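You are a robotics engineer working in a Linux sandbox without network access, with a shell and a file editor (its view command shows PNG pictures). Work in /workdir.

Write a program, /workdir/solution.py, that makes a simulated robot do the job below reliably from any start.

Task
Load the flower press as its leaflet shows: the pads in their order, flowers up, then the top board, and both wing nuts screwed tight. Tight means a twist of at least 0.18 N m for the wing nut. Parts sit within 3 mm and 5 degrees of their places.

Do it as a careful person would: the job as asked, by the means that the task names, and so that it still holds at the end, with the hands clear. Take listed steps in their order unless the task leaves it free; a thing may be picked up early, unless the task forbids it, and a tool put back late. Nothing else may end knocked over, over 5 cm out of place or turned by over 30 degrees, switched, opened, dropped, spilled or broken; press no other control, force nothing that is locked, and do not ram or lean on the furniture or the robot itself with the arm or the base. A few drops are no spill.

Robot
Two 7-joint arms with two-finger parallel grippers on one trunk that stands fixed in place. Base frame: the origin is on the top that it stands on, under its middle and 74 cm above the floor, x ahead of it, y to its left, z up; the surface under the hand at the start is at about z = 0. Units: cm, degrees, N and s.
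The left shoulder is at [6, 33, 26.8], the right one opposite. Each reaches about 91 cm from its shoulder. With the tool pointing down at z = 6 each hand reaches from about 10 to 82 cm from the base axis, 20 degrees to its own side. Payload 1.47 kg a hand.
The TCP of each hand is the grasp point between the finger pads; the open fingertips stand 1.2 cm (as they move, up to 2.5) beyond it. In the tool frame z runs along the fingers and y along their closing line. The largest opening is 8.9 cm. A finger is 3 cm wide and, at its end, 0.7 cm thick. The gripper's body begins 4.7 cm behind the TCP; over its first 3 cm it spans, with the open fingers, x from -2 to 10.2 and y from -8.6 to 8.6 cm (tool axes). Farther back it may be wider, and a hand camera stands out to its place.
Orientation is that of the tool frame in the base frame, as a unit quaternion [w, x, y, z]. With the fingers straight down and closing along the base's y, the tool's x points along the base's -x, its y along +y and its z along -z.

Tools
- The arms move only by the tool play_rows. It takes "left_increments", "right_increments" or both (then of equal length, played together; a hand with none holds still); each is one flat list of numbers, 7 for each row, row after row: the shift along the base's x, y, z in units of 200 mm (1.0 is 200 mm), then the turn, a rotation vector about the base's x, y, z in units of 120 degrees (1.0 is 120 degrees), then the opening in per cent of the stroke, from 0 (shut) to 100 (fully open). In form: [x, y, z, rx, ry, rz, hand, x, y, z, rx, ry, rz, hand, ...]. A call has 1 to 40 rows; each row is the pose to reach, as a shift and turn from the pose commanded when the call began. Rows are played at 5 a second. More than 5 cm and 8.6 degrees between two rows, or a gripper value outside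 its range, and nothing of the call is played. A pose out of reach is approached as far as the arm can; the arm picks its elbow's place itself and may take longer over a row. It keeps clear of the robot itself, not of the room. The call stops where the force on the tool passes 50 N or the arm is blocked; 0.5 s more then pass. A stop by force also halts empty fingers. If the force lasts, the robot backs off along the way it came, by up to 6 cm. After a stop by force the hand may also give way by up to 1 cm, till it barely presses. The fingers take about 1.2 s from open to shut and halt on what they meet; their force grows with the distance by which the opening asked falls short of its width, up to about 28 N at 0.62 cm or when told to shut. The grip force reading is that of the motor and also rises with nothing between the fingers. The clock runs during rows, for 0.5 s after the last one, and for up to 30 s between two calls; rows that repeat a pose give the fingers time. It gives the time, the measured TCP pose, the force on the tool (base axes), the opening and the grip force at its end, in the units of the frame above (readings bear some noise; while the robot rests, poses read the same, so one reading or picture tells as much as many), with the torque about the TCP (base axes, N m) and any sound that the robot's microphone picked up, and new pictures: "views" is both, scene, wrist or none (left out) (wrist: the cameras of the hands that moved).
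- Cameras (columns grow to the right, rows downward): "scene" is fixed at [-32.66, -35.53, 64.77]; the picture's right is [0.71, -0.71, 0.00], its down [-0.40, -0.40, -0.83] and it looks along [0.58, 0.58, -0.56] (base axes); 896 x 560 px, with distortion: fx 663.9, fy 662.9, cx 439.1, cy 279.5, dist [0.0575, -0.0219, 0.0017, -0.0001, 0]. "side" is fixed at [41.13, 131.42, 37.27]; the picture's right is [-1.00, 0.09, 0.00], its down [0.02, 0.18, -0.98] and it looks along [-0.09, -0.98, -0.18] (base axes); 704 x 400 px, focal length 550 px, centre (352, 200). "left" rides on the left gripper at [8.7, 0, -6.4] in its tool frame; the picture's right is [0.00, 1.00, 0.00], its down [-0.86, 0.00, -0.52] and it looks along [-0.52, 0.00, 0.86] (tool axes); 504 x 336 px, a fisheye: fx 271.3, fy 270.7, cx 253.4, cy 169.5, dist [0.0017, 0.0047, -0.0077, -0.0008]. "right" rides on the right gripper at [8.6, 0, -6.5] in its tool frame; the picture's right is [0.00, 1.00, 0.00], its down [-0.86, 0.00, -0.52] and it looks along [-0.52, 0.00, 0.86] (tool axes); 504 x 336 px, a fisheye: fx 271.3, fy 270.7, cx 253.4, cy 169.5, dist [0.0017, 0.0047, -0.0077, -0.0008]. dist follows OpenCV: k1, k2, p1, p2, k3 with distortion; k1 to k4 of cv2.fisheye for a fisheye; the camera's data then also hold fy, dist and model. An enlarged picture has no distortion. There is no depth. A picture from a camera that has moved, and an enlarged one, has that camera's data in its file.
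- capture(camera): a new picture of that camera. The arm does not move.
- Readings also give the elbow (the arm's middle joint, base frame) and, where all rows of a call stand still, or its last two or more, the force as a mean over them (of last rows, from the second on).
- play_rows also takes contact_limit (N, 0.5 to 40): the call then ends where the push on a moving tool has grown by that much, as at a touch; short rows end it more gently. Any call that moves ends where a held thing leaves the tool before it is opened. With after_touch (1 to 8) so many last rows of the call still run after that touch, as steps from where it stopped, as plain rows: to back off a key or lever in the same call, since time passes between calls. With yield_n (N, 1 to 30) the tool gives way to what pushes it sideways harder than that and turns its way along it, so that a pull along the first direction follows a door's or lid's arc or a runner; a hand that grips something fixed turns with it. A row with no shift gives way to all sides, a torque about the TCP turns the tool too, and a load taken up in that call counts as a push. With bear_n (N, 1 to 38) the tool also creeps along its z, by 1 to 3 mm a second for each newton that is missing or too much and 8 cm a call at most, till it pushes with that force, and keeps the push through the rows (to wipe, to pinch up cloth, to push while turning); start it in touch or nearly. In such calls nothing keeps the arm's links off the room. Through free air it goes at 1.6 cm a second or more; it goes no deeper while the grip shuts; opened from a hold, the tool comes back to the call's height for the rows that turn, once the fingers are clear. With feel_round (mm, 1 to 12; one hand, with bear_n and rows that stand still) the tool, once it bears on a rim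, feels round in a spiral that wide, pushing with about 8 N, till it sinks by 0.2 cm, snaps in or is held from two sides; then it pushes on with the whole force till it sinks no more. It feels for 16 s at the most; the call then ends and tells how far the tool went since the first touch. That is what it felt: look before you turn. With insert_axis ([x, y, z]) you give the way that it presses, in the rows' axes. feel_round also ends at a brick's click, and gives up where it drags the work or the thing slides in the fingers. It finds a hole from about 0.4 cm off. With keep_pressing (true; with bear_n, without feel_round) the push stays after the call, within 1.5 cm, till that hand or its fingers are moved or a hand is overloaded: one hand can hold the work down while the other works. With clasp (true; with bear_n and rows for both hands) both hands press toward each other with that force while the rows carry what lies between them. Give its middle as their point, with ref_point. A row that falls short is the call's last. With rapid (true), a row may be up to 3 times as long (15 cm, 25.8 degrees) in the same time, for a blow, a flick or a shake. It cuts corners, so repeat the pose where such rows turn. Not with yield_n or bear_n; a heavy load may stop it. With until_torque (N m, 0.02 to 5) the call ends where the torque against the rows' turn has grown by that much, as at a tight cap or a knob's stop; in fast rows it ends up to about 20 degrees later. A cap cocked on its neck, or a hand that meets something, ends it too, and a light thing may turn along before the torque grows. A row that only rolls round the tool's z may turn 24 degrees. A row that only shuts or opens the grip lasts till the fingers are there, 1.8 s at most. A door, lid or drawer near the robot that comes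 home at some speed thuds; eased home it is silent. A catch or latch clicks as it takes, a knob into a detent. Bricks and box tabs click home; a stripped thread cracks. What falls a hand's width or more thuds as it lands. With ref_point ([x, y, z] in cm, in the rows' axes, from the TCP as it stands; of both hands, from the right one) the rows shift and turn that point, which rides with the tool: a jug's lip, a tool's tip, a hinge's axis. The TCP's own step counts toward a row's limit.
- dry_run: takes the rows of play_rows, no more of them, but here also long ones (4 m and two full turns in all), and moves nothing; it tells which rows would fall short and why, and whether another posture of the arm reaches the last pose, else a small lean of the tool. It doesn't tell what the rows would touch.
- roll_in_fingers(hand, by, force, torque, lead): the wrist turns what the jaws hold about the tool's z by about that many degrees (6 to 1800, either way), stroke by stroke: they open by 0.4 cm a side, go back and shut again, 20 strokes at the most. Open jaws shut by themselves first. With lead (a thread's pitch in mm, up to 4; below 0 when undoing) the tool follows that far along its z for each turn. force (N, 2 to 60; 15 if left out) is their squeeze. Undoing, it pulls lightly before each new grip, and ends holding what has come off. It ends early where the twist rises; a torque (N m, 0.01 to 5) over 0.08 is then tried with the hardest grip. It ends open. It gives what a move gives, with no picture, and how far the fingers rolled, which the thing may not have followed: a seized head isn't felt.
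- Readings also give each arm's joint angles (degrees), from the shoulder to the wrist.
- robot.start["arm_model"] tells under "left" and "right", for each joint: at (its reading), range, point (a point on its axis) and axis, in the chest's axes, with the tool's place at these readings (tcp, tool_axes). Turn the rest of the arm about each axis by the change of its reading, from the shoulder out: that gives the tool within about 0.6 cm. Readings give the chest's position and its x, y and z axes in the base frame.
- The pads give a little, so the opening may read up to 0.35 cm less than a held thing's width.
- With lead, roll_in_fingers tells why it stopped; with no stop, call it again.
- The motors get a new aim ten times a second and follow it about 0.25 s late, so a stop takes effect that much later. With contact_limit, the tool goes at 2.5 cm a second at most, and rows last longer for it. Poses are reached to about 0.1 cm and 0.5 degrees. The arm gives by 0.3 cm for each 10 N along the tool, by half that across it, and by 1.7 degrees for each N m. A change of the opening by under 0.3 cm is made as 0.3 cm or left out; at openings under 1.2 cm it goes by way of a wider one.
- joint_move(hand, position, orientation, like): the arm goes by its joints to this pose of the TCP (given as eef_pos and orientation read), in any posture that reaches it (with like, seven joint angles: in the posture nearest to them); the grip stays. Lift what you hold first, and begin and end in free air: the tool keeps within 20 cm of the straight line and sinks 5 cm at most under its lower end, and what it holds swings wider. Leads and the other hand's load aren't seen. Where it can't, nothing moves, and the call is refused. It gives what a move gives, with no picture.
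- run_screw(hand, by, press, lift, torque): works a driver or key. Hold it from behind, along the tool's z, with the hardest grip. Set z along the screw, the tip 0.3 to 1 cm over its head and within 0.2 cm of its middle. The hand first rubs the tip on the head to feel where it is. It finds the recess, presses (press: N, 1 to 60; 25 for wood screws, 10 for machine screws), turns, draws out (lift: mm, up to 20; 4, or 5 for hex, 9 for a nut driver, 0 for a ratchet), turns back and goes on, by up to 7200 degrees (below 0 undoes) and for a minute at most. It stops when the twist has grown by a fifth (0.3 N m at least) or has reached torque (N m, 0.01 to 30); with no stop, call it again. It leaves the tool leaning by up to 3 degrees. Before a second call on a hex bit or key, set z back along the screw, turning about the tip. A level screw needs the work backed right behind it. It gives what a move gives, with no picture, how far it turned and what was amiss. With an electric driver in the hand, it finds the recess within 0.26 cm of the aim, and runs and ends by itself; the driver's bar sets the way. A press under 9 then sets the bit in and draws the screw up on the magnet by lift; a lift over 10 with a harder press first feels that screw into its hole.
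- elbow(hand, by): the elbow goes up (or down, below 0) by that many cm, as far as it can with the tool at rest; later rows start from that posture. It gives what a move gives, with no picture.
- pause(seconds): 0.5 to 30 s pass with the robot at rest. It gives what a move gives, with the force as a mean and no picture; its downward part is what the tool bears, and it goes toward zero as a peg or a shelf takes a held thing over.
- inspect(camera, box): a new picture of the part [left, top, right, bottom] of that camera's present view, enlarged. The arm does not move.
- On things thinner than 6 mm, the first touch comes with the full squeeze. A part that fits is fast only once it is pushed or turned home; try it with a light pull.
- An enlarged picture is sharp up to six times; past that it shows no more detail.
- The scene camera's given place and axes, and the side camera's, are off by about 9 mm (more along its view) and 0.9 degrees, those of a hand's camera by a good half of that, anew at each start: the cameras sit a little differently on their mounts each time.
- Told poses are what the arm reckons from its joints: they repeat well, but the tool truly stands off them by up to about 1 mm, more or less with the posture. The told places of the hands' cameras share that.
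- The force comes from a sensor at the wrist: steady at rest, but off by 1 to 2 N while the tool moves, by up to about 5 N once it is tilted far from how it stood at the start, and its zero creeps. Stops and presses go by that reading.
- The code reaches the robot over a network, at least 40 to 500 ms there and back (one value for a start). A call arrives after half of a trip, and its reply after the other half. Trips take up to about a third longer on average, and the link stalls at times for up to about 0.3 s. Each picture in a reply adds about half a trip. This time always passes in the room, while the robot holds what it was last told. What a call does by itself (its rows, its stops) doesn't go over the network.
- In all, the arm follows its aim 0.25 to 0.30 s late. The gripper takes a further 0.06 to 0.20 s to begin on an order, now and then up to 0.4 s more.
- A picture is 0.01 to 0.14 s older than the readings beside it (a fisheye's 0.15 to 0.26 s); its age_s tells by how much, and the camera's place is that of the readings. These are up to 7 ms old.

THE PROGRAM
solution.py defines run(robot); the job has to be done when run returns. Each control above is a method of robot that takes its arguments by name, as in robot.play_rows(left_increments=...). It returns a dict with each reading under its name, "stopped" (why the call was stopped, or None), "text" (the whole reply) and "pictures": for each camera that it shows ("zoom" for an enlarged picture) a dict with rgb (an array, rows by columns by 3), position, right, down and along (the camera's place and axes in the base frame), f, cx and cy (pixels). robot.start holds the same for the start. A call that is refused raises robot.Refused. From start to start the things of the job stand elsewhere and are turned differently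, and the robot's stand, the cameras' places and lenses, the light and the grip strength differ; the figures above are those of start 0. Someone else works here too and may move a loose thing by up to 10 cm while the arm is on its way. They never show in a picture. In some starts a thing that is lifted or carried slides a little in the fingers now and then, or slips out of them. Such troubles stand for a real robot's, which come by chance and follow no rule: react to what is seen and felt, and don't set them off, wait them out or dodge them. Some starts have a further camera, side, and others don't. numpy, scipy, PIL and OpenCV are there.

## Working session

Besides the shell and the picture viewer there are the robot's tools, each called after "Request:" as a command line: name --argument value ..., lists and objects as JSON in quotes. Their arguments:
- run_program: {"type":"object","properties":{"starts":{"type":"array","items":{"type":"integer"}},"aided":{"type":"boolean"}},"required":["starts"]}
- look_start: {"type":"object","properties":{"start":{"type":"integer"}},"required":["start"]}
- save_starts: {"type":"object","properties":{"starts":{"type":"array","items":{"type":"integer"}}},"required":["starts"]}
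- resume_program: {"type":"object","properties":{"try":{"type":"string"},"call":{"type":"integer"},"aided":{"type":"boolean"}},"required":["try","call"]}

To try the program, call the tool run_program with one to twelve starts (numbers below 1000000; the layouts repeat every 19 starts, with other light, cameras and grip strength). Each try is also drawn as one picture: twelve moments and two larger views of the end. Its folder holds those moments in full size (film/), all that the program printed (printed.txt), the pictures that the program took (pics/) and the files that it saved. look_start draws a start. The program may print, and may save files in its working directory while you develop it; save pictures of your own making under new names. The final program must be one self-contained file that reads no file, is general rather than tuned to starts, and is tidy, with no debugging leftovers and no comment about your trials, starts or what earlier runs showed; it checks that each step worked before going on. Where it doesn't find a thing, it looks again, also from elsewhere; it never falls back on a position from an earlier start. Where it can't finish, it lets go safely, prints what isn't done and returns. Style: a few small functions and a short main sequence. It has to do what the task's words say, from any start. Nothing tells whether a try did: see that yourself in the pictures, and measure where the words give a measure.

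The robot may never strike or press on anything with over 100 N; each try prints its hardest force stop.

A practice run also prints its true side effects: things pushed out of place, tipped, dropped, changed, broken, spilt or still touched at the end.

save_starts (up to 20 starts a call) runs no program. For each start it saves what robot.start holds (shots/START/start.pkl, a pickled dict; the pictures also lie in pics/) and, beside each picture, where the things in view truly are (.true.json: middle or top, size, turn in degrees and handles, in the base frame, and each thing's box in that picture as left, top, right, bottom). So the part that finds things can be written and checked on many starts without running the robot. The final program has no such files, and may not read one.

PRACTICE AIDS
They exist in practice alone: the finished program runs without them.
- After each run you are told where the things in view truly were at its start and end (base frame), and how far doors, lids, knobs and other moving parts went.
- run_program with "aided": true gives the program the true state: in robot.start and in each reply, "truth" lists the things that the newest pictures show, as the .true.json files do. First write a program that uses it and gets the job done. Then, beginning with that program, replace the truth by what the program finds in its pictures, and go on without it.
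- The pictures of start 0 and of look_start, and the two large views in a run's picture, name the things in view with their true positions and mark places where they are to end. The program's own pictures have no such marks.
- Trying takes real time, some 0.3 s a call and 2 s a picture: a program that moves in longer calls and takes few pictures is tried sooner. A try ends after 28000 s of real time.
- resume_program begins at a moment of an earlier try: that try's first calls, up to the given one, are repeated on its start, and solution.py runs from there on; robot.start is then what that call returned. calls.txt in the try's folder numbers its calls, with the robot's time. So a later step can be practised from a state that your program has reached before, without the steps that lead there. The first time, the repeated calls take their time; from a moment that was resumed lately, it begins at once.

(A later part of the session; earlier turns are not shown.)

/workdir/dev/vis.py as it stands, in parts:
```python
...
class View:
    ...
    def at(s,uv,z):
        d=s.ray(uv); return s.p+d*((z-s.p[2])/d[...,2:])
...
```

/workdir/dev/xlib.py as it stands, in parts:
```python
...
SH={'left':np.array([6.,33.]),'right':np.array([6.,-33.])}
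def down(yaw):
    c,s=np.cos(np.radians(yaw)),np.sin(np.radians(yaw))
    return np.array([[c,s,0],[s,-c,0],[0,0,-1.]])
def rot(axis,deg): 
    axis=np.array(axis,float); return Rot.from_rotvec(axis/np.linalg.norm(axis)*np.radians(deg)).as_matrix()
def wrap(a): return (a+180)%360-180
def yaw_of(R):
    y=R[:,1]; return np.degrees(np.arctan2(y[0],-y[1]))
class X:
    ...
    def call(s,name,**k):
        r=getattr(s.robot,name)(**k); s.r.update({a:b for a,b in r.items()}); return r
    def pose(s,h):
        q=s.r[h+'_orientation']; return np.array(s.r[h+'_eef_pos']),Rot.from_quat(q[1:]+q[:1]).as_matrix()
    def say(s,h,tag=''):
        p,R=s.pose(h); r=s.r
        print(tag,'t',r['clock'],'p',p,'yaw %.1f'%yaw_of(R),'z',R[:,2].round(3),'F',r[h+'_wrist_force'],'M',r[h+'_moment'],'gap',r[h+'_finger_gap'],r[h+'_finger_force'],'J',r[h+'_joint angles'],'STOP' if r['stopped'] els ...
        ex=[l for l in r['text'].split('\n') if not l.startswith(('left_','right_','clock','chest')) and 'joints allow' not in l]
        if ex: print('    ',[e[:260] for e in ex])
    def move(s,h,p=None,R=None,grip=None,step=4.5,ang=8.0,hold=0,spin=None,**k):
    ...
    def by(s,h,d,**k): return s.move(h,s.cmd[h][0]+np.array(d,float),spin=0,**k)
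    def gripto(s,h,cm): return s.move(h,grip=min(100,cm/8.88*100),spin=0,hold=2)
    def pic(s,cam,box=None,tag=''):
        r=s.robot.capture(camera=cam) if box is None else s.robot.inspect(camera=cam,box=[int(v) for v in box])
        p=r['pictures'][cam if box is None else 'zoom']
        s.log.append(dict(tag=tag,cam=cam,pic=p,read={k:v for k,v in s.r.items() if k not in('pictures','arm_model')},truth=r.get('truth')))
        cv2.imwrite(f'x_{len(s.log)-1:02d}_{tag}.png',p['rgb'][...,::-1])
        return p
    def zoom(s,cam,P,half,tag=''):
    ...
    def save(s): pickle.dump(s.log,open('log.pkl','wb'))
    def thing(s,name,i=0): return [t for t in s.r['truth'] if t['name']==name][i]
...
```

```bash
cd /workdir
cat > dev/e4.py <<'E'
def tilt(yaw,t):
    R=down(yaw); return rot(R[:,1],t)@R
def run(robot):
    x=X(robot); L='left'; Rr='right'
    try:
        x.move(Rr,[30,-42,30],down(120)); x.say(Rr)
        for p,yaw,t in [([33,38,24],90,0),([34,38,26],0,12),([38,16,22],0,-14),([32,16,22],-90,12)]:
            x.move(L,p,tilt(yaw,t)); x.say(L); x.pic(L,tag='L')
        x.move(L,[32,55,28],down(0)); x.say(L)
        for p,yaw,t in [([30,4,24],140,0),([34,8,22],90,-14),([34,-5,26],0,12),([30,0,22],-50,12)]:
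            x.move(Rr,p,tilt(yaw,t)); x.say(Rr); x.pic(Rr,tag='R')
        b=x.thing('press base'); c=np.array(b['centre']); u=np.array([np.cos(np.radians(b['yaw'])),np.sin(np.radians(b['yaw'])),0])
        if np.linalg.norm((c+u*7.5)[:2]-SH[L])<np.linalg.norm((c-u*7.5)[:2]-SH[L]): u=-u
        bolt=c+u*7.5; a=np.degrees(np.arctan2(u[1],u[0]))
        yaw=min((a+90,a-90),key=lambda y:abs(wrap(y)))
        R=down(yaw)
        x.move(Rr,[bolt[0]+2,bolt[1]-2,17],R,grip=60); x.say(Rr,'overbase'); x.pic(Rr,tag='base')
        x.move(Rr,[bolt[0],bolt[1],14],R)
        x.move(Rr,[bolt[0],bolt[1],c[2]+3],R,step=1,contact_limit=6); x.say(Rr,'at bolt'); x.gripto(Rr,0); x.say(Rr,'grip')
        x.by(Rr,[0,0,5]); x.say(Rr,'lift'); print(x.thing('press base')); x.pic(Rr,tag='baseheld')
        turn=wrap(180-a) if abs(wrap(yaw+180-a-30))<abs(wrap(yaw-a-30)) else wrap(-a)
        R2=rot([0,0,1],turn)@R; g=np.array([28,-27,0])+rot([0,0,1],turn)@u*7.5
        x.move(Rr,[g[0],g[1],c[2]+8],R2); print(x.thing('press base'))
        x.move(Rr,[g[0],g[1],6],R2,step=.5,contact_limit=5); x.say(Rr,'down'); x.gripto(Rr,5); x.by(Rr,[0,0,9]); print(x.thing('press base'))
        x.move(Rr,[28,-27,16],down(90),grip=100); x.pic(Rr,tag='press90')
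        x.move(Rr,[28,-27,14],down(0)); x.pic(Rr,tag='press0')
        for t in [t for t in x.r['truth'] if t['name']=='wing nut']:
            n=np.array(t['centre'])
            for yaw in (0,90):
                R=down(yaw); x.move(Rr,np.r_[n[:2],14]+R[:,0]*2,R); x.say(Rr); x.zoom(Rr,n,3.2,'nut')
    finally: x.save()
E
cat dev/xlib.py dev/e4.py > solution.py
```

```text
(no output)
```

Request:
run_program --starts '[15,7,11,14]' --aided true

```text
start 15: the program ran to its end; ended at 68 s after 41 calls; force stops 0; side effects: none; picture: runs/007_start15/film.png
truly, at the start (base frame, cm): press base middle [17.6, 33.2, 4.5], turned 98.0 degrees; buttercup pad middle [38.7, 23.4, 1.3], turned 0.0 degrees; cornflower pad middle [38.7, 50.4, 1.3], turned 0.0 degrees; dog rose pad middle [38.7, 32.4, 1.3], turned 0.0 degrees; plain pad middle [38.7, 41.4, 1.3], turned 0.0 degrees; top board middle [37.8, 5.5, 1.1], turned 80.0 degrees; wing nut middle [25.8, 5.9, 1.1], turned -125.0 degrees; wing nut middle [21.1, 19.5, 1.9], turned 73.0 degrees; leaflet middle [59.9, 31.2, 13.3], turned -90.0 degrees; craft board middle [33.8, 32.8, 0.4], turned -90.0 degrees; welcome sign middle [66.7, -6.4, 2.5], turned -90.0 degrees
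truly, at the end (base frame, cm): press base middle [17.6, 33.2, 4.5], turned 98.0 degrees; buttercup pad middle [38.7, 23.4, 1.3], turned 0.0 degrees; cornflower pad middle [38.7, 50.4, 1.3], turned 0.0 degrees; dog rose pad middle [38.7, 32.4, 1.3], turned 0.0 degrees; plain pad middle [38.7, 41.4, 1.3], turned 0.0 degrees; top board middle [37.8, 5.5, 1.1], turned 80.0 degrees; wing nut middle [25.8, 5.9, 1.1], turned -125.0 degrees; wing nut middle [21.1, 19.5, 1.9], turned 73.0 degrees; craft board middle [33.8, 32.8, 0.4], turned -90.0 degrees; leaflet middle [59.9, 31.2, 13.3], turned -90.0 degrees
.0 J [28.4, 37.8, 60.3, 94.3, -35.3, 68.9, 91.8] 
     ['right hand out of reach, approached as far as the arm can: row 9 (row 9: the arm would meet the other arm; short by 1.3 cm and 3.0 degrees)']
at bolt t 41.1 p [21.07 22.53 10.77] yaw 5.2 z [ 0.008  0.    -1.   ] F [-0.5, -0.3, -0.3] M [0.04, -0.09, 0.0] gap 5.27 0.0 J [30.5, 41.6, 55.4, 98.6, -39.3, 61.0, 94.2] 
grip t 43.2 p [21.09 22.53 10.78] yaw 5.0 z [ 0.008  0.002 -1.   ] F [-0.4, -0.2, -0.5] M [0.03, -0.07, 0.0] gap 0.0 16.0 J [30.5, 41.6, 55.5, 98.6, -39.3, 61.0, 94.3] 
lift t 44.2 p [21.12 22.52 15.72] yaw 5.0 z [ 0.01   0.002 -1.   ] F [0.3, -0.3, -0.5] M [0.03, 0.04, 0.0] gap 0.0 15.5 J [28.6, 38.3, 59.3, 95.8, -36.1, 66.7, 92.4] 
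{'name': 'press base', 'centre': [17.6, 33.2, 4.5], 'size': [18.0, 5.6, 8.0], 'yaw': 98.0, 'tilt': 11, 'foot_top_z': [-0.1, 9.1]}
{'name': 'press base', 'centre': [17.6, 33.2, 4.5], 'size': [18.0, 5.6, 8.0], 'yaw': 98.0, 'tilt': 11, 'foot_top_z': [-0.1, 9.1]}
down t 48.5 p [28.77 -2.07 15.71] yaw 45.7 z [ 0.026  0.015 -1.   ] F [0.1, -0.6, -0.4] M [0.09, 0.01, 0.0] gap 0.0 16.0 J [-53.6, 33.5, 111.8, 140.1, -38.2, 58.3, 37.8] STOP
     ['the right forearm leant on something, up to 56 N', 'hardest press of base, trunk or arm so far: 57 N', 'stops so far: 2', 'stopped in row 4 (right hand): the arm was blocked (forearm on something outside); the commanded pose is now the measured one']
{'name': 'press base', 'centre': [17.6, 33.2, 4.5], 'size': [18.0, 5.6, 8.0], 'yaw': 98.0, 'tilt': 11, 'foot_top_z': [-0.1, 9.1]}
 t 58.4 p [27.76  5.89 13.98] yaw 0.0 z [-0.002 -0.004 -1.   ] F [0.2, -0.5, -0.5] M [0.08, 0.05, -0.01] gap 8.87 0.0 J [-16.3, 11.5, 78.6, 129.3, -14.8, 49.7, 72.0] 
     ['hardest press of base, trunk or arm so far: 65 N', 'stops so far: 5']
 t 61.6 p [25.74  7.93 14.03] yaw 90.2 z [ 0.001  0.001 -1.   ] F [-0.1, 0.2, -0.3] M [-0.02, -0.01, 0.0] gap 8.87 0.1 J [-15.7, 32.1, 86.4, 125.8, -38.6, 58.4, 2.5] 
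     ['hardest press of base, trunk or arm so far: 65 N', 'stops so far: 5']
 t 64.8 p [23.07 19.46 13.99] yaw 0.0 z [-0.004 -0.004 -1.   ] F [0.1, -0.4, -1.3] M [0.05, 0.04, 0.0] gap 8.87 0.0 J [27.5, 31.1, 52.3, 103.6, -28.2, 59.7, 90.7] 
     ['hardest press of base, trunk or arm so far: 65 N', 'stops so far: 5']
 t 68.0 p [21.02 21.48 13.96] yaw 90.5 z [ 0.004 -0.001 -1.   ] F [0.0, -0.5, -0.5] M [0.07, 0.0, 0.01] gap 8.87 0.0 J [23.0, 43.5, 66.2, 98.8, -43.2, 67.5, 11.2] 
     ['hardest press of base, trunk or arm so far: 65 N', 'stops so far: 5']

start 7: the program ran to its end; ended at 70 s after 41 calls; force stops 0; side effects: none; picture: runs/007_start7/film.png
truly, at the start (base frame, cm): press base middle [18.3, 18.9, 4.8], turned -90.0 degrees; buttercup pad middle [33.7, 8.4, 1.3], turned 0.0 degrees; cornflower pad middle [34.0, 37.5, 1.3], turned 0.0 degrees; dog rose pad middle [33.7, 17.4, 1.3], turned 0.0 degrees; plain pad middle [33.7, 26.4, 1.3], turned 0.0 degrees; top board middle [31.4, -8.1, 1.2], turned 147.0 degrees; wing nut middle [11.6, -5.7, 0.8], turned 107.0 degrees; wing nut middle [17.0, -11.5, 1.1], turned -52.0 degrees; leaflet middle [55.4, 17.9, 13.3], turned -90.0 degrees; craft board middle [28.8, 17.8, 0.4], turned -90.0 degrees; welcome sign middle [61.7, -21.4, 2.5], turned -90.0 degrees
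truly, at the end (base frame, cm): press base middle [28.3, -25.2, 4.0], turned -12.0 degrees; buttercup pad middle [33.7, 8.4, 1.3], turned 0.0 degrees; cornflower pad middle [34.0, 37.5, 1.3], turned 0.0 degrees; dog rose pad middle [33.7, 17.4, 1.3], turned 0.0 degrees; plain pad middle [33.7, 26.4, 1.3], turned 0.0 degrees; top board middle [31.4, -8.1, 1.2], turned 147.0 degrees; wing nut middle [11.6, -5.7, 0.8], turned 107.0 degrees; wing nut middle [17.0, -11.5, 1.1], turned -52.0 degrees; craft board middle [28.8, 17.8, 0.4], turned -90.0 degrees
02, -0.03] gap 8.88 0.1 J [32.1, 17.2, 31.1, 97.6, -15.2, 80.7, -23.0] 
 t 30.9 p [33.98 -4.98 26.03] yaw -0.1 z [ 0.211 -0.    -0.978] F [0.0, 0.4, 0.2] M [-0.06, 0.0, -0.03] gap 8.88 0.1 J [17.9, -24.8, 28.2, 135.6, 3.4, 57.8, 43.2] 
 t 33.1 p [29.96  0.05 22.05] yaw -50.0 z [ 0.133 -0.161 -0.978] F [0.4, -0.1, 0.0] M [0.01, 0.05, -0.02] gap 8.88 0.1 J [4.4, -13.8, 52.2, 127.2, -0.8, 64.7, 105.8] 
overbase t 35.7 p [20.29  9.44 17.01] yaw 0.0 z [ 0.    -0.002 -1.   ] F [0.2, 0.1, 0.2] M [-0.03, 0.02, 0.0] gap 5.28 0.1 J [16.2, -0.2, 55.2, 127.1, 0.1, 53.2, 71.3] 
at bolt t 39.9 p [18.24 11.47  7.81] yaw -0.1 z [-0.    -0.002 -1.   ] F [0.0, 0.3, 0.1] M [-0.04, -0.01, 0.0] gap 5.28 0.0 J [25.9, 18.1, 49.3, 128.8, -21.0, 41.2, 90.0] 
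grip t 42.1 p [18.26 11.46  7.77] yaw -0.1 z [-0.    -0.002 -1.   ] F [0.0, 1.1, -0.5] M [-0.02, 0.0, -0.03] gap 0.75 27.9 J [25.9, 18.1, 49.2, 128.9, -21.1, 41.1, 90.0] 
lift t 43.2 p [18.24 11.39 12.85] yaw -0.1 z [-0.    -0.008 -1.   ] F [0.3, 0.6, -1.9] M [-0.23, 0.04, -0.01] gap 0.75 27.9 J [21.6, 10.4, 54.2, 126.9, -11.5, 48.0, 83.2] 
{'name': 'press base', 'centre': [18.3, 18.8, 9.7], 'size': [18.0, 5.6, 8.0], 'yaw': -90.0, 'tilt': 1, 'foot_top_z': [5.6, 13.9]}
{'name': 'press base', 'centre': [28.2, -25.3, 9.9], 'size': [18.0, 5.6, 8.0], 'yaw': -11.0, 'tilt': 1, 'foot_top_z': [5.8, 13.9]}
down t 50.5 p [ 35.55 -26.81   7.02] yaw 90.2 z [-0.001  0.004 -1.   ] F [-0.1, 0.5, -1.8] M [-0.1, -0.11, 0.0] gap 0.75 28.0 J [10.8, -14.6, 0.9, 162.2, 1.0, 32.4, -79.2] STOP
     ["stopped in row 14 (right hand): the force on the tool changed by as much as was asked; the commanded pose now lies on the row's line, as far along as the tool got"]
{'name': 'press base', 'centre': [28.3, -25.2, 4.0], 'size': [18.0, 5.6, 8.0], 'yaw': -12.0, 'tilt': 0, 'foot_top_z': [0.0, 8.0]}
 t 60.6 p [13.52 -5.83 13.93] yaw -0.2 z [-0.006 -0.004 -1.   ] F [0.0, 0.0, -0.1] M [0.0, -0.03, 0.0] gap 8.88 0.0 J [17.2, -52.5, 55.7, 157.4, 45.5, 67.5, 37.6] 
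 t 63.8 p [11.55 -3.85 13.97] yaw 90.2 z [ 0.001 -0.004 -1.   ] F [-0.5, 0.0, 0.1] M [-0.02, -0.07, -0.01] gap 8.88 0.1 J [33.8, -37.8, 45.8, 156.5, 31.5, 56.5, -36.1] 
 t 66.9 p [ 18.95 -11.67  13.93] yaw -0.1 z [-0.004  0.    -1.   ] F [-0.1, 0.0, -0.3] M [-0.02, -0.03, -0.01] gap 8.88 0.2 J [12.8, -54.7, 46.4, 163.5, 40.1, 67.0, 25.7] 
 t 70.0 p [16.94 -9.6  13.96] yaw 89.8 z [ 0.003 -0.006 -1.   ] F [-0.1, 0.1, -0.2] M [-0.02, -0.02, 0.0] gap 8.88 0.1 J [32.5, -43.7, 34.0, 163.5, 26.8, 58.0, -46.3]

start 11: the program ran to its end; ended at 78 s after 41 calls; force stops 0; side effects: none; picture: runs/007_start11/film.png
truly, at the start (base frame, cm): press base middle [14.0, 18.5, 4.6], turned 170.0 degrees; buttercup pad middle [33.7, 8.4, 1.3], turned 0.0 degrees; cornflower pad middle [33.7, 35.4, 1.3], turned 0.0 degrees; dog rose pad middle [33.7, 17.4, 1.3], turned 0.0 degrees; plain pad middle [33.7, 26.4, 1.3], turned 0.0 degrees; top board middle [29.7, -7.1, 1.2], turned 78.0 degrees; wing nut middle [42.4, -0.8, 1.9], turned -170.0 degrees; wing nut middle [12.7, -0.7, 1.2], turned 11.0 degrees; leaflet middle [55.4, 17.9, 13.3], turned -90.0 degrees; craft board middle [28.8, 17.8, 0.4], turned -90.0 degrees; welcome sign middle [61.7, -21.4, 2.5], turned -90.0 degrees
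truly, at the end (base frame, cm): press base middle [28.2, -26.4, 4.0], turned 175.0 degrees; buttercup pad middle [33.7, 8.4, 1.3], turned 0.0 degrees; cornflower pad middle [33.7, 35.4, 1.3], turned 0.0 degrees; dog rose pad middle [33.7, 17.4, 1.3], turned 0.0 degrees; plain pad middle [33.7, 26.4, 1.3], turned 0.0 degrees; top board middle [29.7, -7.1, 1.2], turned 78.0 degrees; wing nut middle [42.4, -0.8, 1.9], turned -170.0 degrees; wing nut middle [12.7, -0.7, 1.2], turned 11.0 degrees; craft board middle [28.8, 17.8, 0.4], turned -90.0 degrees
04, -0.01] gap 8.88 0.1 J [32.5, 17.2, 30.5, 97.5, -15.2, 80.7, -23.1] 
 t 33.7 p [34.01 -5.   26.04] yaw -0.2 z [ 0.207  0.002 -0.978] F [0.2, -0.1, 0.1] M [0.02, 0.03, 0.0] gap 8.88 0.0 J [18.3, -24.6, 27.6, 135.5, 3.3, 58.1, 43.3] 
 t 36.3 p [30.01  0.07 22.03] yaw -50.0 z [ 0.133 -0.161 -0.978] F [0.3, 0.8, -0.1] M [-0.09, 0.02, -0.03] gap 8.88 0.0 J [7.3, -12.8, 49.6, 127.1, -2.1, 64.6, 106.9] 
overbase t 41.0 p [23.43 15.26 17.1 ] yaw 80.3 z [-0.006  0.    -1.   ] F [0.2, 0.1, 0.0] M [-0.01, 0.03, 0.0] gap 5.28 0.1 J [22.2, 17.8, 52.0, 112.1, -16.3, 57.8, 1.4] 
at bolt t 45.6 p [21.39 17.19  7.58] yaw 80.0 z [-0.006  0.    -1.   ] F [0.3, 0.1, 0.2] M [-0.02, 0.05, 0.0] gap 5.28 0.0 J [32.1, 29.9, 44.2, 113.7, -27.8, 47.5, 11.8] 
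grip t 48.0 p [21.37 17.2   7.59] yaw 80.0 z [ 0.001 -0.002 -1.   ] F [-0.3, 0.4, 0.0] M [-0.05, -0.09, -0.01] gap 0.76 28.2 J [32.3, 29.8, 44.1, 113.7, -28.1, 47.5, 12.1] 
lift t 49.1 p [21.33 17.17 12.64] yaw 80.0 z [ 0.001 -0.002 -1.   ] F [0.0, 0.0, -1.8] M [-0.01, -0.13, 0.0] gap 0.76 27.9 J [29.5, 24.3, 47.9, 112.0, -22.5, 53.3, 8.5] 
{'name': 'press base', 'centre': [14.1, 18.7, 9.8], 'size': [18.0, 5.6, 8.0], 'yaw': 167.0, 'tilt': 1, 'foot_top_z': [5.7, 13.9]}
{'name': 'press base', 'centre': [28.1, -26.4, 9.8], 'size': [18.0, 5.6, 8.0], 'yaw': 175.0, 'tilt': 0, 'foot_top_z': [5.7, 13.8]}
down t 56.4 p [ 35.57 -27.     6.76] yaw 89.8 z [-0.003  0.    -1.   ] F [0.2, -0.2, -1.1] M [-0.02, -0.04, 0.03] gap 0.76 27.9 J [-3.8, -14.5, 16.8, 162.1, 7.9, 32.2, -84.1] STOP
     ["stopped in row 14 (right hand): the force on the tool changed by as much as was asked; the commanded pose now lies on the row's line, as far along as the tool got"]
{'name': 'press base', 'centre': [28.2, -26.4, 4.0], 'size': [18.0, 5.6, 8.0], 'yaw': 175.0, 'tilt': 0, 'foot_top_z': [0.0, 8.0]}
 t 67.1 p [44.32 -0.77 14.06] yaw 0.1 z [ 0.    -0.008 -1.   ] F [0.4, -0.1, 0.1] M [0.02, 0.05, 0.0] gap 8.88 0.1 J [-80.2, -25.6, 114.7, 116.1, 27.9, 56.1, 20.2] 
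 t 70.7 p [42.33  1.18 13.96] yaw 90.4 z [ 0.004  0.001 -1.   ] F [0.2, 0.0, 0.2] M [-0.01, 0.02, -0.01] gap 8.88 0.0 J [-90.3, -16.8, 130.9, 118.0, 16.0, 51.7, -58.6] 
 t 74.3 p [14.64 -0.74 13.99] yaw 0.2 z [ 0.004 -0.004 -1.   ] F [0.0, 0.4, 0.2] M [-0.06, -0.01, -0.01] gap 8.88 0.1 J [-76.8, 21.4, 151.9, 151.4, -13.6, 48.6, 85.6] 
 t 77.9 p [12.68  1.26 13.99] yaw 90.3 z [ 0.007 -0.001 -1.   ] F [0.2, 0.1, 0.0] M [-0.02, 0.03, -0.02] gap 8.88 0.1 J [-57.8, 21.4, 137.2, 148.4, -19.6, 49.3, 4.2]

start 14: the program ran to its end; ended at 81 s after 41 calls; force stops 0; side effects: none; picture: runs/007_start14/film.png
truly, at the start (base frame, cm): press base middle [18.4, 29.4, 4.8], turned -89.0 degrees; buttercup pad middle [34.0, 19.2, 1.3], turned 1.0 degrees; cornflower pad middle [33.4, 46.2, 1.3], turned 1.0 degrees; dog rose pad middle [33.8, 28.2, 1.3], turned 1.0 degrees; plain pad middle [33.6, 37.2, 1.3], turned 1.0 degrees; top board middle [30.9, 3.3, 1.2], turned 37.0 degrees; wing nut middle [13.0, 6.4, 1.1], turned -44.0 degrees; wing nut middle [13.5, 12.4, 1.4], turned -179.0 degrees; leaflet middle [55.4, 27.9, 13.3], turned -90.0 degrees; craft board middle [28.9, 28.5, 0.4], turned -89.0 degrees; welcome sign middle [61.7, -11.4, 2.5], turned -90.0 degrees
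truly, at the end (base frame, cm): press base middle [28.4, -25.9, 4.0], turned -9.0 degrees; buttercup pad middle [34.0, 19.2, 1.3], turned 1.0 degrees; cornflower pad middle [33.4, 46.2, 1.3], turned 1.0 degrees; dog rose pad middle [33.8, 28.2, 1.3], turned 1.0 degrees; plain pad middle [33.6, 37.2, 1.3], turned 1.0 degrees; top board middle [30.9, 3.3, 1.2], turned 37.0 degrees; wing nut middle [13.0, 6.4, 1.1], turned -44.0 degrees; wing nut middle [13.5, 12.4, 1.4], turned -179.0 degrees; craft board middle [28.8, 28.5, 0.4], turned -89.0 degrees; leaflet middle [55.4, 27.9, 13.3], turned -90.0 degrees
-0.5, 0.1] M [0.08, -0.05, 0.01] gap 8.87 0.1 J [41.3, 15.8, 20.2, 97.9, -12.2, 79.9, -25.1] 
 t 34.4 p [33.95 -5.07 26.01] yaw 0.1 z [ 0.207  0.002 -0.978] F [0.1, -0.5, 0.0] M [0.07, 0.01, 0.01] gap 8.87 0.1 J [27.9, -23.1, 19.2, 135.7, -1.3, 57.9, 46.7] 
 t 37.1 p [29.91 -0.02 21.98] yaw -50.1 z [ 0.133 -0.157 -0.979] F [0.0, -0.4, 0.1] M [0.06, -0.01, 0.01] gap 8.87 0.0 J [20.2, -10.7, 37.6, 127.5, -5.4, 64.6, 109.6] 
overbase t 40.1 p [20.48 19.94 16.96] yaw 0.9 z [-0.002 -0.002 -1.   ] F [0.2, -0.8, -0.3] M [0.12, 0.03, 0.0] gap 5.28 0.1 J [35.5, 24.4, 45.2, 102.9, -19.5, 61.0, 87.0] 
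at bolt t 44.8 p [18.61 21.77  7.94] yaw 1.1 z [ 0.  0. -1.] F [0.2, -0.3, 0.4] M [0.05, 0.04, 0.0] gap 5.28 0.1 J [41.5, 35.1, 41.0, 104.1, -28.8, 51.7, 94.7] 
grip t 47.4 p [18.63 21.81  7.98] yaw 1.0 z [-0.     0.002 -1.   ] F [0.5, 1.4, 1.0] M [0.03, 0.03, -0.02] gap 0.75 27.8 J [41.5, 35.1, 41.0, 104.0, -28.7, 51.6, 94.7] 
lift t 48.7 p [18.59 21.74 12.92] yaw 1.0 z [ 0.    -0.004 -1.   ] F [0.0, -0.3, -2.3] M [-0.1, -0.02, -0.01] gap 0.75 27.7 J [40.1, 30.6, 43.5, 101.8, -24.5, 57.7, 92.1] 
{'name': 'press base', 'centre': [18.4, 29.1, 9.7], 'size': [18.0, 5.6, 8.0], 'yaw': -89.0, 'tilt': 1, 'foot_top_z': [5.6, 13.8]}
{'name': 'press base', 'centre': [28.3, -26.1, 9.8], 'size': [18.0, 5.6, 8.0], 'yaw': -8.0, 'tilt': 1, 'foot_top_z': [5.6, 13.9]}
down t 56.8 p [ 35.64 -27.06   7.21] yaw 89.9 z [ 0.  0. -1.] F [-0.7, -0.1, -1.2] M [0.01, -0.07, 0.0] gap 0.75 28.0 J [3.5, -15.1, 8.7, 162.1, 4.1, 32.9, -81.4] STOP
     ["stopped in row 14 (right hand): the force on the tool changed by as much as was asked; the commanded pose now lies on the row's line, as far along as the tool got"]
{'name': 'press base', 'centre': [28.4, -25.9, 4.0], 'size': [18.0, 5.6, 8.0], 'yaw': -9.0, 'tilt': 0, 'foot_top_z': [0.0, 8.0]}
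 t 69.0 p [15.06  6.33 13.99] yaw 0.3 z [-0.002 -0.002 -1.   ] F [-0.2, -0.1, 0.1] M [0.01, -0.03, 0.0] gap 8.87 0.0 J [-9.1, -39.6, 80.0, 135.3, 45.3, 62.1, 42.3] 
 t 72.7 p [13.01  8.34 13.93] yaw 90.3 z [ 0.    -0.003 -1.   ] F [-0.3, -0.4, 0.1] M [0.07, -0.04, -0.01] gap 8.87 0.1 J [-3.6, -17.5, 82.0, 134.4, 22.7, 50.6, -27.3] 
 t 76.3 p [15.52 12.29 13.99] yaw 0.2 z [ 0.    -0.004 -1.   ] F [-0.1, -0.2, -0.1] M [0.02, -0.02, 0.0] gap 8.87 0.0 J [-24.3, -39.3, 93.4, 122.9, 44.9, 63.3, 45.5] 
 t 80.0 p [13.5  14.28 14.01] yaw 89.8 z [-0.    -0.003 -1.   ] F [-0.5, -0.3, -0.4] M [0.05, -0.05, 0.0] gap 8.87 0.0 J [-32.2, -22.6, 108.7, 121.4, 26.6, 54.2, -28.2]
```

```bash
cd /workdir; ls -d --full-time -l runs/*; ls -l --full-time runs/*/printed.txt | tail -4
```

```text
drwxr-xr-x 4 agent agent 4096 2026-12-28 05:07:46.648913532 +0000 runs/002_start0
drwxr-xr-x 4 agent agent 4096 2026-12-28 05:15:30.188935692 +0000 runs/003_start0
drwxr-xr-x 4 agent agent 4096 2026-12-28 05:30:02.160977378 +0000 runs/004_start0
drwxr-xr-x 4 agent agent 4096 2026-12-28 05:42:05.397011953 +0000 runs/005_start0
drwxr-xr-x 4 agent agent 4096 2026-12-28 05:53:27.929044583 +0000 runs/006_start0
drwxr-xr-x 4 agent agent 4096 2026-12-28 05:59:36.249062191 +0000 runs/007_start11
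drwxr-xr-x 4 agent agent 4096 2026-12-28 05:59:40.433062391 +0000 runs/007_start14
drwxr-xr-x 4 agent agent 4096 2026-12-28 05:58:55.833060259 +0000 runs/007_start15
drwxr-xr-x 4 agent agent 4096 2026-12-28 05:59:23.477061580 +0000 runs/007_start7
-rw-r--r-- 1 agent agent 3768 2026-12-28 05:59:08.465661326 +0000 runs/007_start11/printed.txt
-rw-r--r-- 1 agent agent 3753 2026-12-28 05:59:12.341325061 +0000 runs/007_start14/printed.txt
-rw-r--r-- 1 agent agent 4284 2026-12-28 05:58:43.630590239 +0000 runs/007_start15/printed.txt
-rw-r--r-- 1 agent agent 3744 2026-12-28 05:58:56.082984334 +0000 runs/007_start7/printed.txt
```

```bash
cd /workdir; cut -c1-330 runs/007_start15/printed.txt | head -14 | sed 's/F \[.*gap//'; ls runs/007_start15/film; python3 - <<'E'
import cv2,glob,numpy as np
fs=sorted(glob.glob('/workdir/runs/007_start15/film/*.png'))[5:11]
ims=[cv2.resize(cv2.imread(f),(560,350)) for f in fs]
cv2.imwrite('/workdir/v/m.png',np.vstack([np.hstack(ims[:3]),np.hstack(ims[3:])]))
E
```

```text
 t 3.8 p [ 30.06 -41.94  30.01] yaw 120.1 z [ 0.001 -0.003 -1.   ]  8.87 0.0 J [0.7, -46.6, -14.3, 141.7, -10.5, 84.0, -128.2] 
 t 6.9 p [32.94 38.06 23.97] yaw 89.9 z [ 0.  0. -1.]  8.87 0.0 J [-41.9, -45.4, 25.0, 148.9, 18.2, 74.4, 61.1] 
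 t 10.3 p [33.93 38.01 25.96] yaw 0.0 z [ 0.209  0.004 -0.978]  8.87 0.0 J [-16.2, -50.4, 3.4, 154.6, 5.9, 64.1, -15.8] 
 t 13.1 p [37.96 16.16 21.98] yaw -0.0 z [-0.242  0.002 -0.97 ]  8.87 0.1 J [-9.6, -11.7, 31.8, 127.2, 11.3, 76.3, 17.0] 
 t 16.9 p [32.02 16.12 22.04] yaw -90.0 z [ 0.001 -0.21  -0.978]  8.87 0.1 J [15.8, -37.1, 8.9, 151.9, 18.9, 61.1, -75.4] 
 t 21.2 p [32.   54.95 28.04] yaw 0.1 z [ 0.002  0.002 -1.   ]  8.87 0.0 J [-30.6, -27.3, -7.9, 134.0, -3.8, 73.0, -36.4] 
 t 24.8 p [29.99  3.9  23.99] yaw 139.9 z [-0.001  0.003 -1.   ]  8.87 0.1 J [22.4, -7.3, 33.0, 121.7, 4.5, 64.4, -86.6] 
 t 28.1 p [34.01  8.01 22.01] yaw 90.2 z [-0.001 -0.243 -0.97 ]  8.87 0.2 J [29.5, 17.9, 34.2, 97.2, -16.4, 81.2, -22.2] 
 t 31.9 p [33.97 -5.07 26.  ] yaw 0.1 z [ 0.209  0.004 -0.978]  8.87 0.1 J [12.4, -26.3, 32.7, 135.7, 6.8, 58.1, 40.1] 
 t 34.2 p [29.98  0.   22.04] yaw -49.8 z [ 0.134 -0.156 -0.979]  8.87 0.1 J [-1.9, -16.5, 57.5, 127.4, 2.5, 64.5, 102.9] 
overbase t 36.8 p [21.1  22.58 17.21] yaw 5.2 z [ 0.008 -0.002 -1.   ]  5.27 0.0 J [28.4, 37.8, 60.3, 94.3, -35.3, 68.9, 91.8] 
     ['right hand out of reach, approached as far as the arm can: row 9 (row 9: the arm would meet the other arm; short by 1.3 cm and 3.0 degrees)']
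at bolt t 41.1 p [21.07 22.53 10.77] yaw 5.2 z [ 0.008  0.    -1.   ]  5.27 0.0 J [30.5, 41.6, 55.4, 98.6, -39.3, 61.0, 94.2] 
grip t 43.2 p [21.09 22.53 10.78] yaw 5.0 z [ 0.008  0.002 -1.   ]  0.0 16.0 J [30.5, 41.6, 55.5, 98.6, -39.3, 61.0, 94.3] 
00_0s.png
01_7s.png
02_13s.png
03_21s.png
04_28s.png
05_34s.png
06_41s.png
07_47s.png
08_52s.png
09_58s.png
10_65s.png
11_68s.png
```

View /workdir/v/m.png

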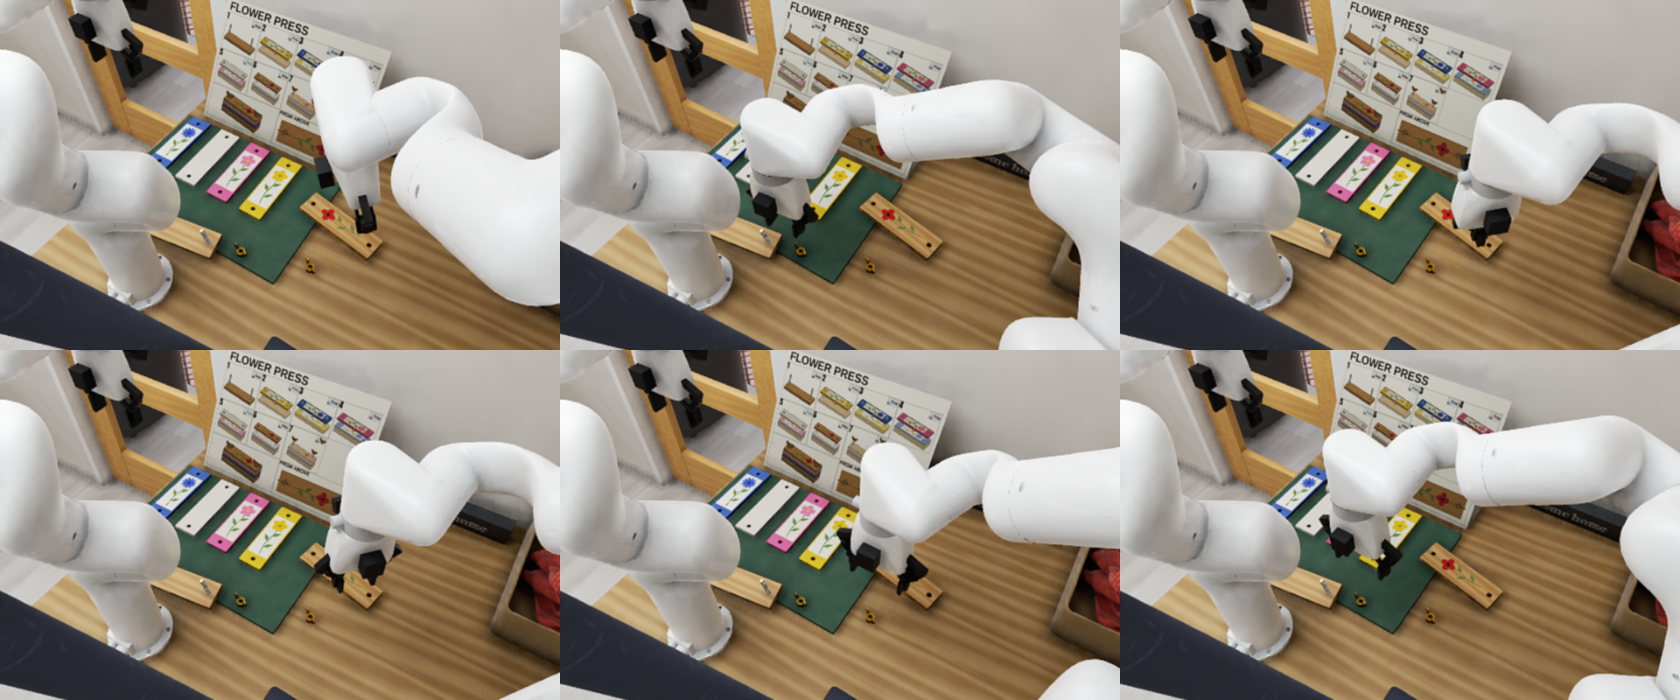

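```bash
cd /workdir
cd dev; python3 - <<'E'
from vis import *
np.set_printoptions(precision=1,suppress=True)
for s,px in [(8,[(550,100),(720,130),(460,138),(380,135)]),(2,[(400,110),(640,112),(330,155),(190,158)]),(12,[(695,457),(805,527),(880,405),(770,350)])]:
    st=pickle.load(open(f'../shots/{s}/start.pkl','rb')); v=View(st['pictures']['scene']); print(s,v.at(px,0).tolist() and v.at(px,0)[:,:2])
E
cat >> xlib.py <<'E'
class Kin:
    def __init__(s,m,side):
        s.m={k:np.array(v) for k,v in m.items()}; s.sg=np.sign(s.m['axis'][0][2]); s.base=s.m['point'][0][:2]
        s.ax=s.m['axis']/np.linalg.norm(s.m['axis'],axis=1)[:,None]
    def fk(s,q):
        R=np.eye(3); t=np.array([0,0,26.8]); A=[];P=[]
        for E,a,p in zip(Rot.from_rotvec(s.ax*np.radians(q-s.m['at'])[:,None]).as_matrix(),s.ax,s.m['point']):
            A.append(R@a); P.append(R@p+t); t=t+R@(p-E@p); R=R@E
        p=R@s.m['tcp']+t; A=np.array(A)
        return p,R@s.m['tool_axes'].T,np.vstack([np.cross(A,p-np.array(P)).T,A.T*10])
    def ik(s,p,R):
        d=np.array(p)[:2]-s.base; az=np.degrees(np.arctan2(d[1],d[0]))
        q=np.array([s.sg*az,0,0,125,0,55,-s.sg*wrap(yaw_of(R)-az)]); free=[0,1,3,4,5,6]
        for _ in range(30):
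            a,B,J=s.fk(q); e=np.r_[p-a,10*Rot.from_matrix(R@B.T).as_rotvec()]
            if np.linalg.norm(e)<.02: break
            J=J[:,free]; dq=np.degrees(np.linalg.solve(J.T@J+.5*np.eye(6),J.T@e)); q[free]+=dq*min(1,25/np.abs(dq).max())
        else: return None
        q[6]=wrap(q[6])
        return q if (q>s.m['range'][:,0]+5).all() and (q<s.m['range'][:,1]-5).all() else None
def travel(x,h,p,R,tag=''):
    if not hasattr(x,'kin'): x.kin={k:Kin(v,k) for k,v in x.robot.start['arm_model'].items()}
    p=np.array(p,float); q=x.kin[h].ik(p,R); t=x.r['clock']; q0=np.array(x.r[h+'_joint angles'])
    if q is None: print('NO IK',p,yaw_of(R)); x.move(h,p,R); return
    w=Rot.from_matrix(R).as_quat()
    x.call('joint_move',hand=h,position=p.tolist(),orientation=[w[3],*w[:3]],like=q.tolist()); x.cmd[h]=(p,R)
    a,B=x.pose(h)
    print('   travel',tag,'dt %.1f'%(x.r['clock']-t),'dq %.0f'%np.abs(q-q0).max(),'err',a-p,np.degrees(Rot.from_matrix(B@R.T).as_rotvec()).round(1),'qerr',(np.array(x.r[h+'_joint angles'])-q).round(0),'sag %.1f'%(min(p[2],x.kin[h].fk(q0)[0][2])-min(x.kin[h].fk(q0+(q-q0)*k/8)[0][2] for k in range(9))),x.r['stopped'] or '')
def tilt(yaw,t):
    R=down(yaw); return rot(R[:,1],t)@R
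def unit(yaw): return np.array([np.cos(np.radians(yaw)),np.sin(np.radians(yaw)),0])
E
python3 - <<'E'
from xlib import *
np.set_printoptions(precision=1,suppress=True)
st=pickle.load(open('../shots/0/start.pkl','rb'))
for h in SH:
    k=Kin(st['arm_model'][h],h); print(h,k.fk(np.array(st[h+'_joint angles']))[:2])
k=Kin(st['arm_model']['left'],'left')
print(k.fk(np.array([43.7, -61.3, 5.8, 176.8, 5.8, 64.4, -46.1]))[:2])
for z in (2.5,8,14,22,30):
    print(z,[r for r in range(12,76) if k.ik(np.array([6+r*.7071,33-r*.7071,z]),down(-45)) is not None][::1][0::100],max(r for r in range(12,76) if k.ik(np.array([6+r*.7071,33-r*.7071,z]),down(-45)) is not None))
for t in (0,-15,-25,15,25,35): print(t,k.ik(np.array([18.6,25.8,7.5]),tilt(8,t)),tilt(8,t)[:,2])
k=Kin(st['arm_model']['right'],'right'); print(k.ik(np.array([28,-33,55]),down(0)))
E
```

```text
8 [[ 23.3 -48. ]
 [ -9.6 -44. ]
 [ 37.1 -28.3]
 [ 51.8 -25.5]]
2 [[ 25.3 -69.7]
 [-27.3 -66.3]
 [ 38.9 -47. ]
 [ 65.9 -46.8]]
12 [[ 37.1 -41. ]
 [ 38.6 -65. ]
 [ 75.6 -65. ]
 [ 72.6 -40.1]]
left (array([38.5, 47.6, 33.3]), array([[-1., -0., -0.],
       [-0.,  1., -0.],
       [ 0., -0., -1.]]))
right (array([45.4,  9.1, 29.1]), array([[-1.,  0.,  0.],
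       [ 0.,  1., -0.],
       [-0., -0., -1.]]))
(array([18.4, 18.9, 13. ]), array([[-0., -1., -0.],
       [-1.,  0., -0.],
       [ 0.,  0., -1.]]))
2.5 [24] 72
8 [23] 72
14 [19] 71
22 [12] 69
30 [12] 66
0 None [ 0.  0. -1.]
-15 None [-0.3 -0.  -1. ]
-25 [ 15.7 -32.    0.  172.4  11.   63.1  16.6] [-0.4 -0.1 -0.9]
15 None [ 0.3  0.  -1. ]
25 None [ 0.4  0.1 -0.9]
35 None [ 0.6  0.1 -0.8]
[  0.  -30.4   0.   87.9  -0.  122.5   0. ]
```

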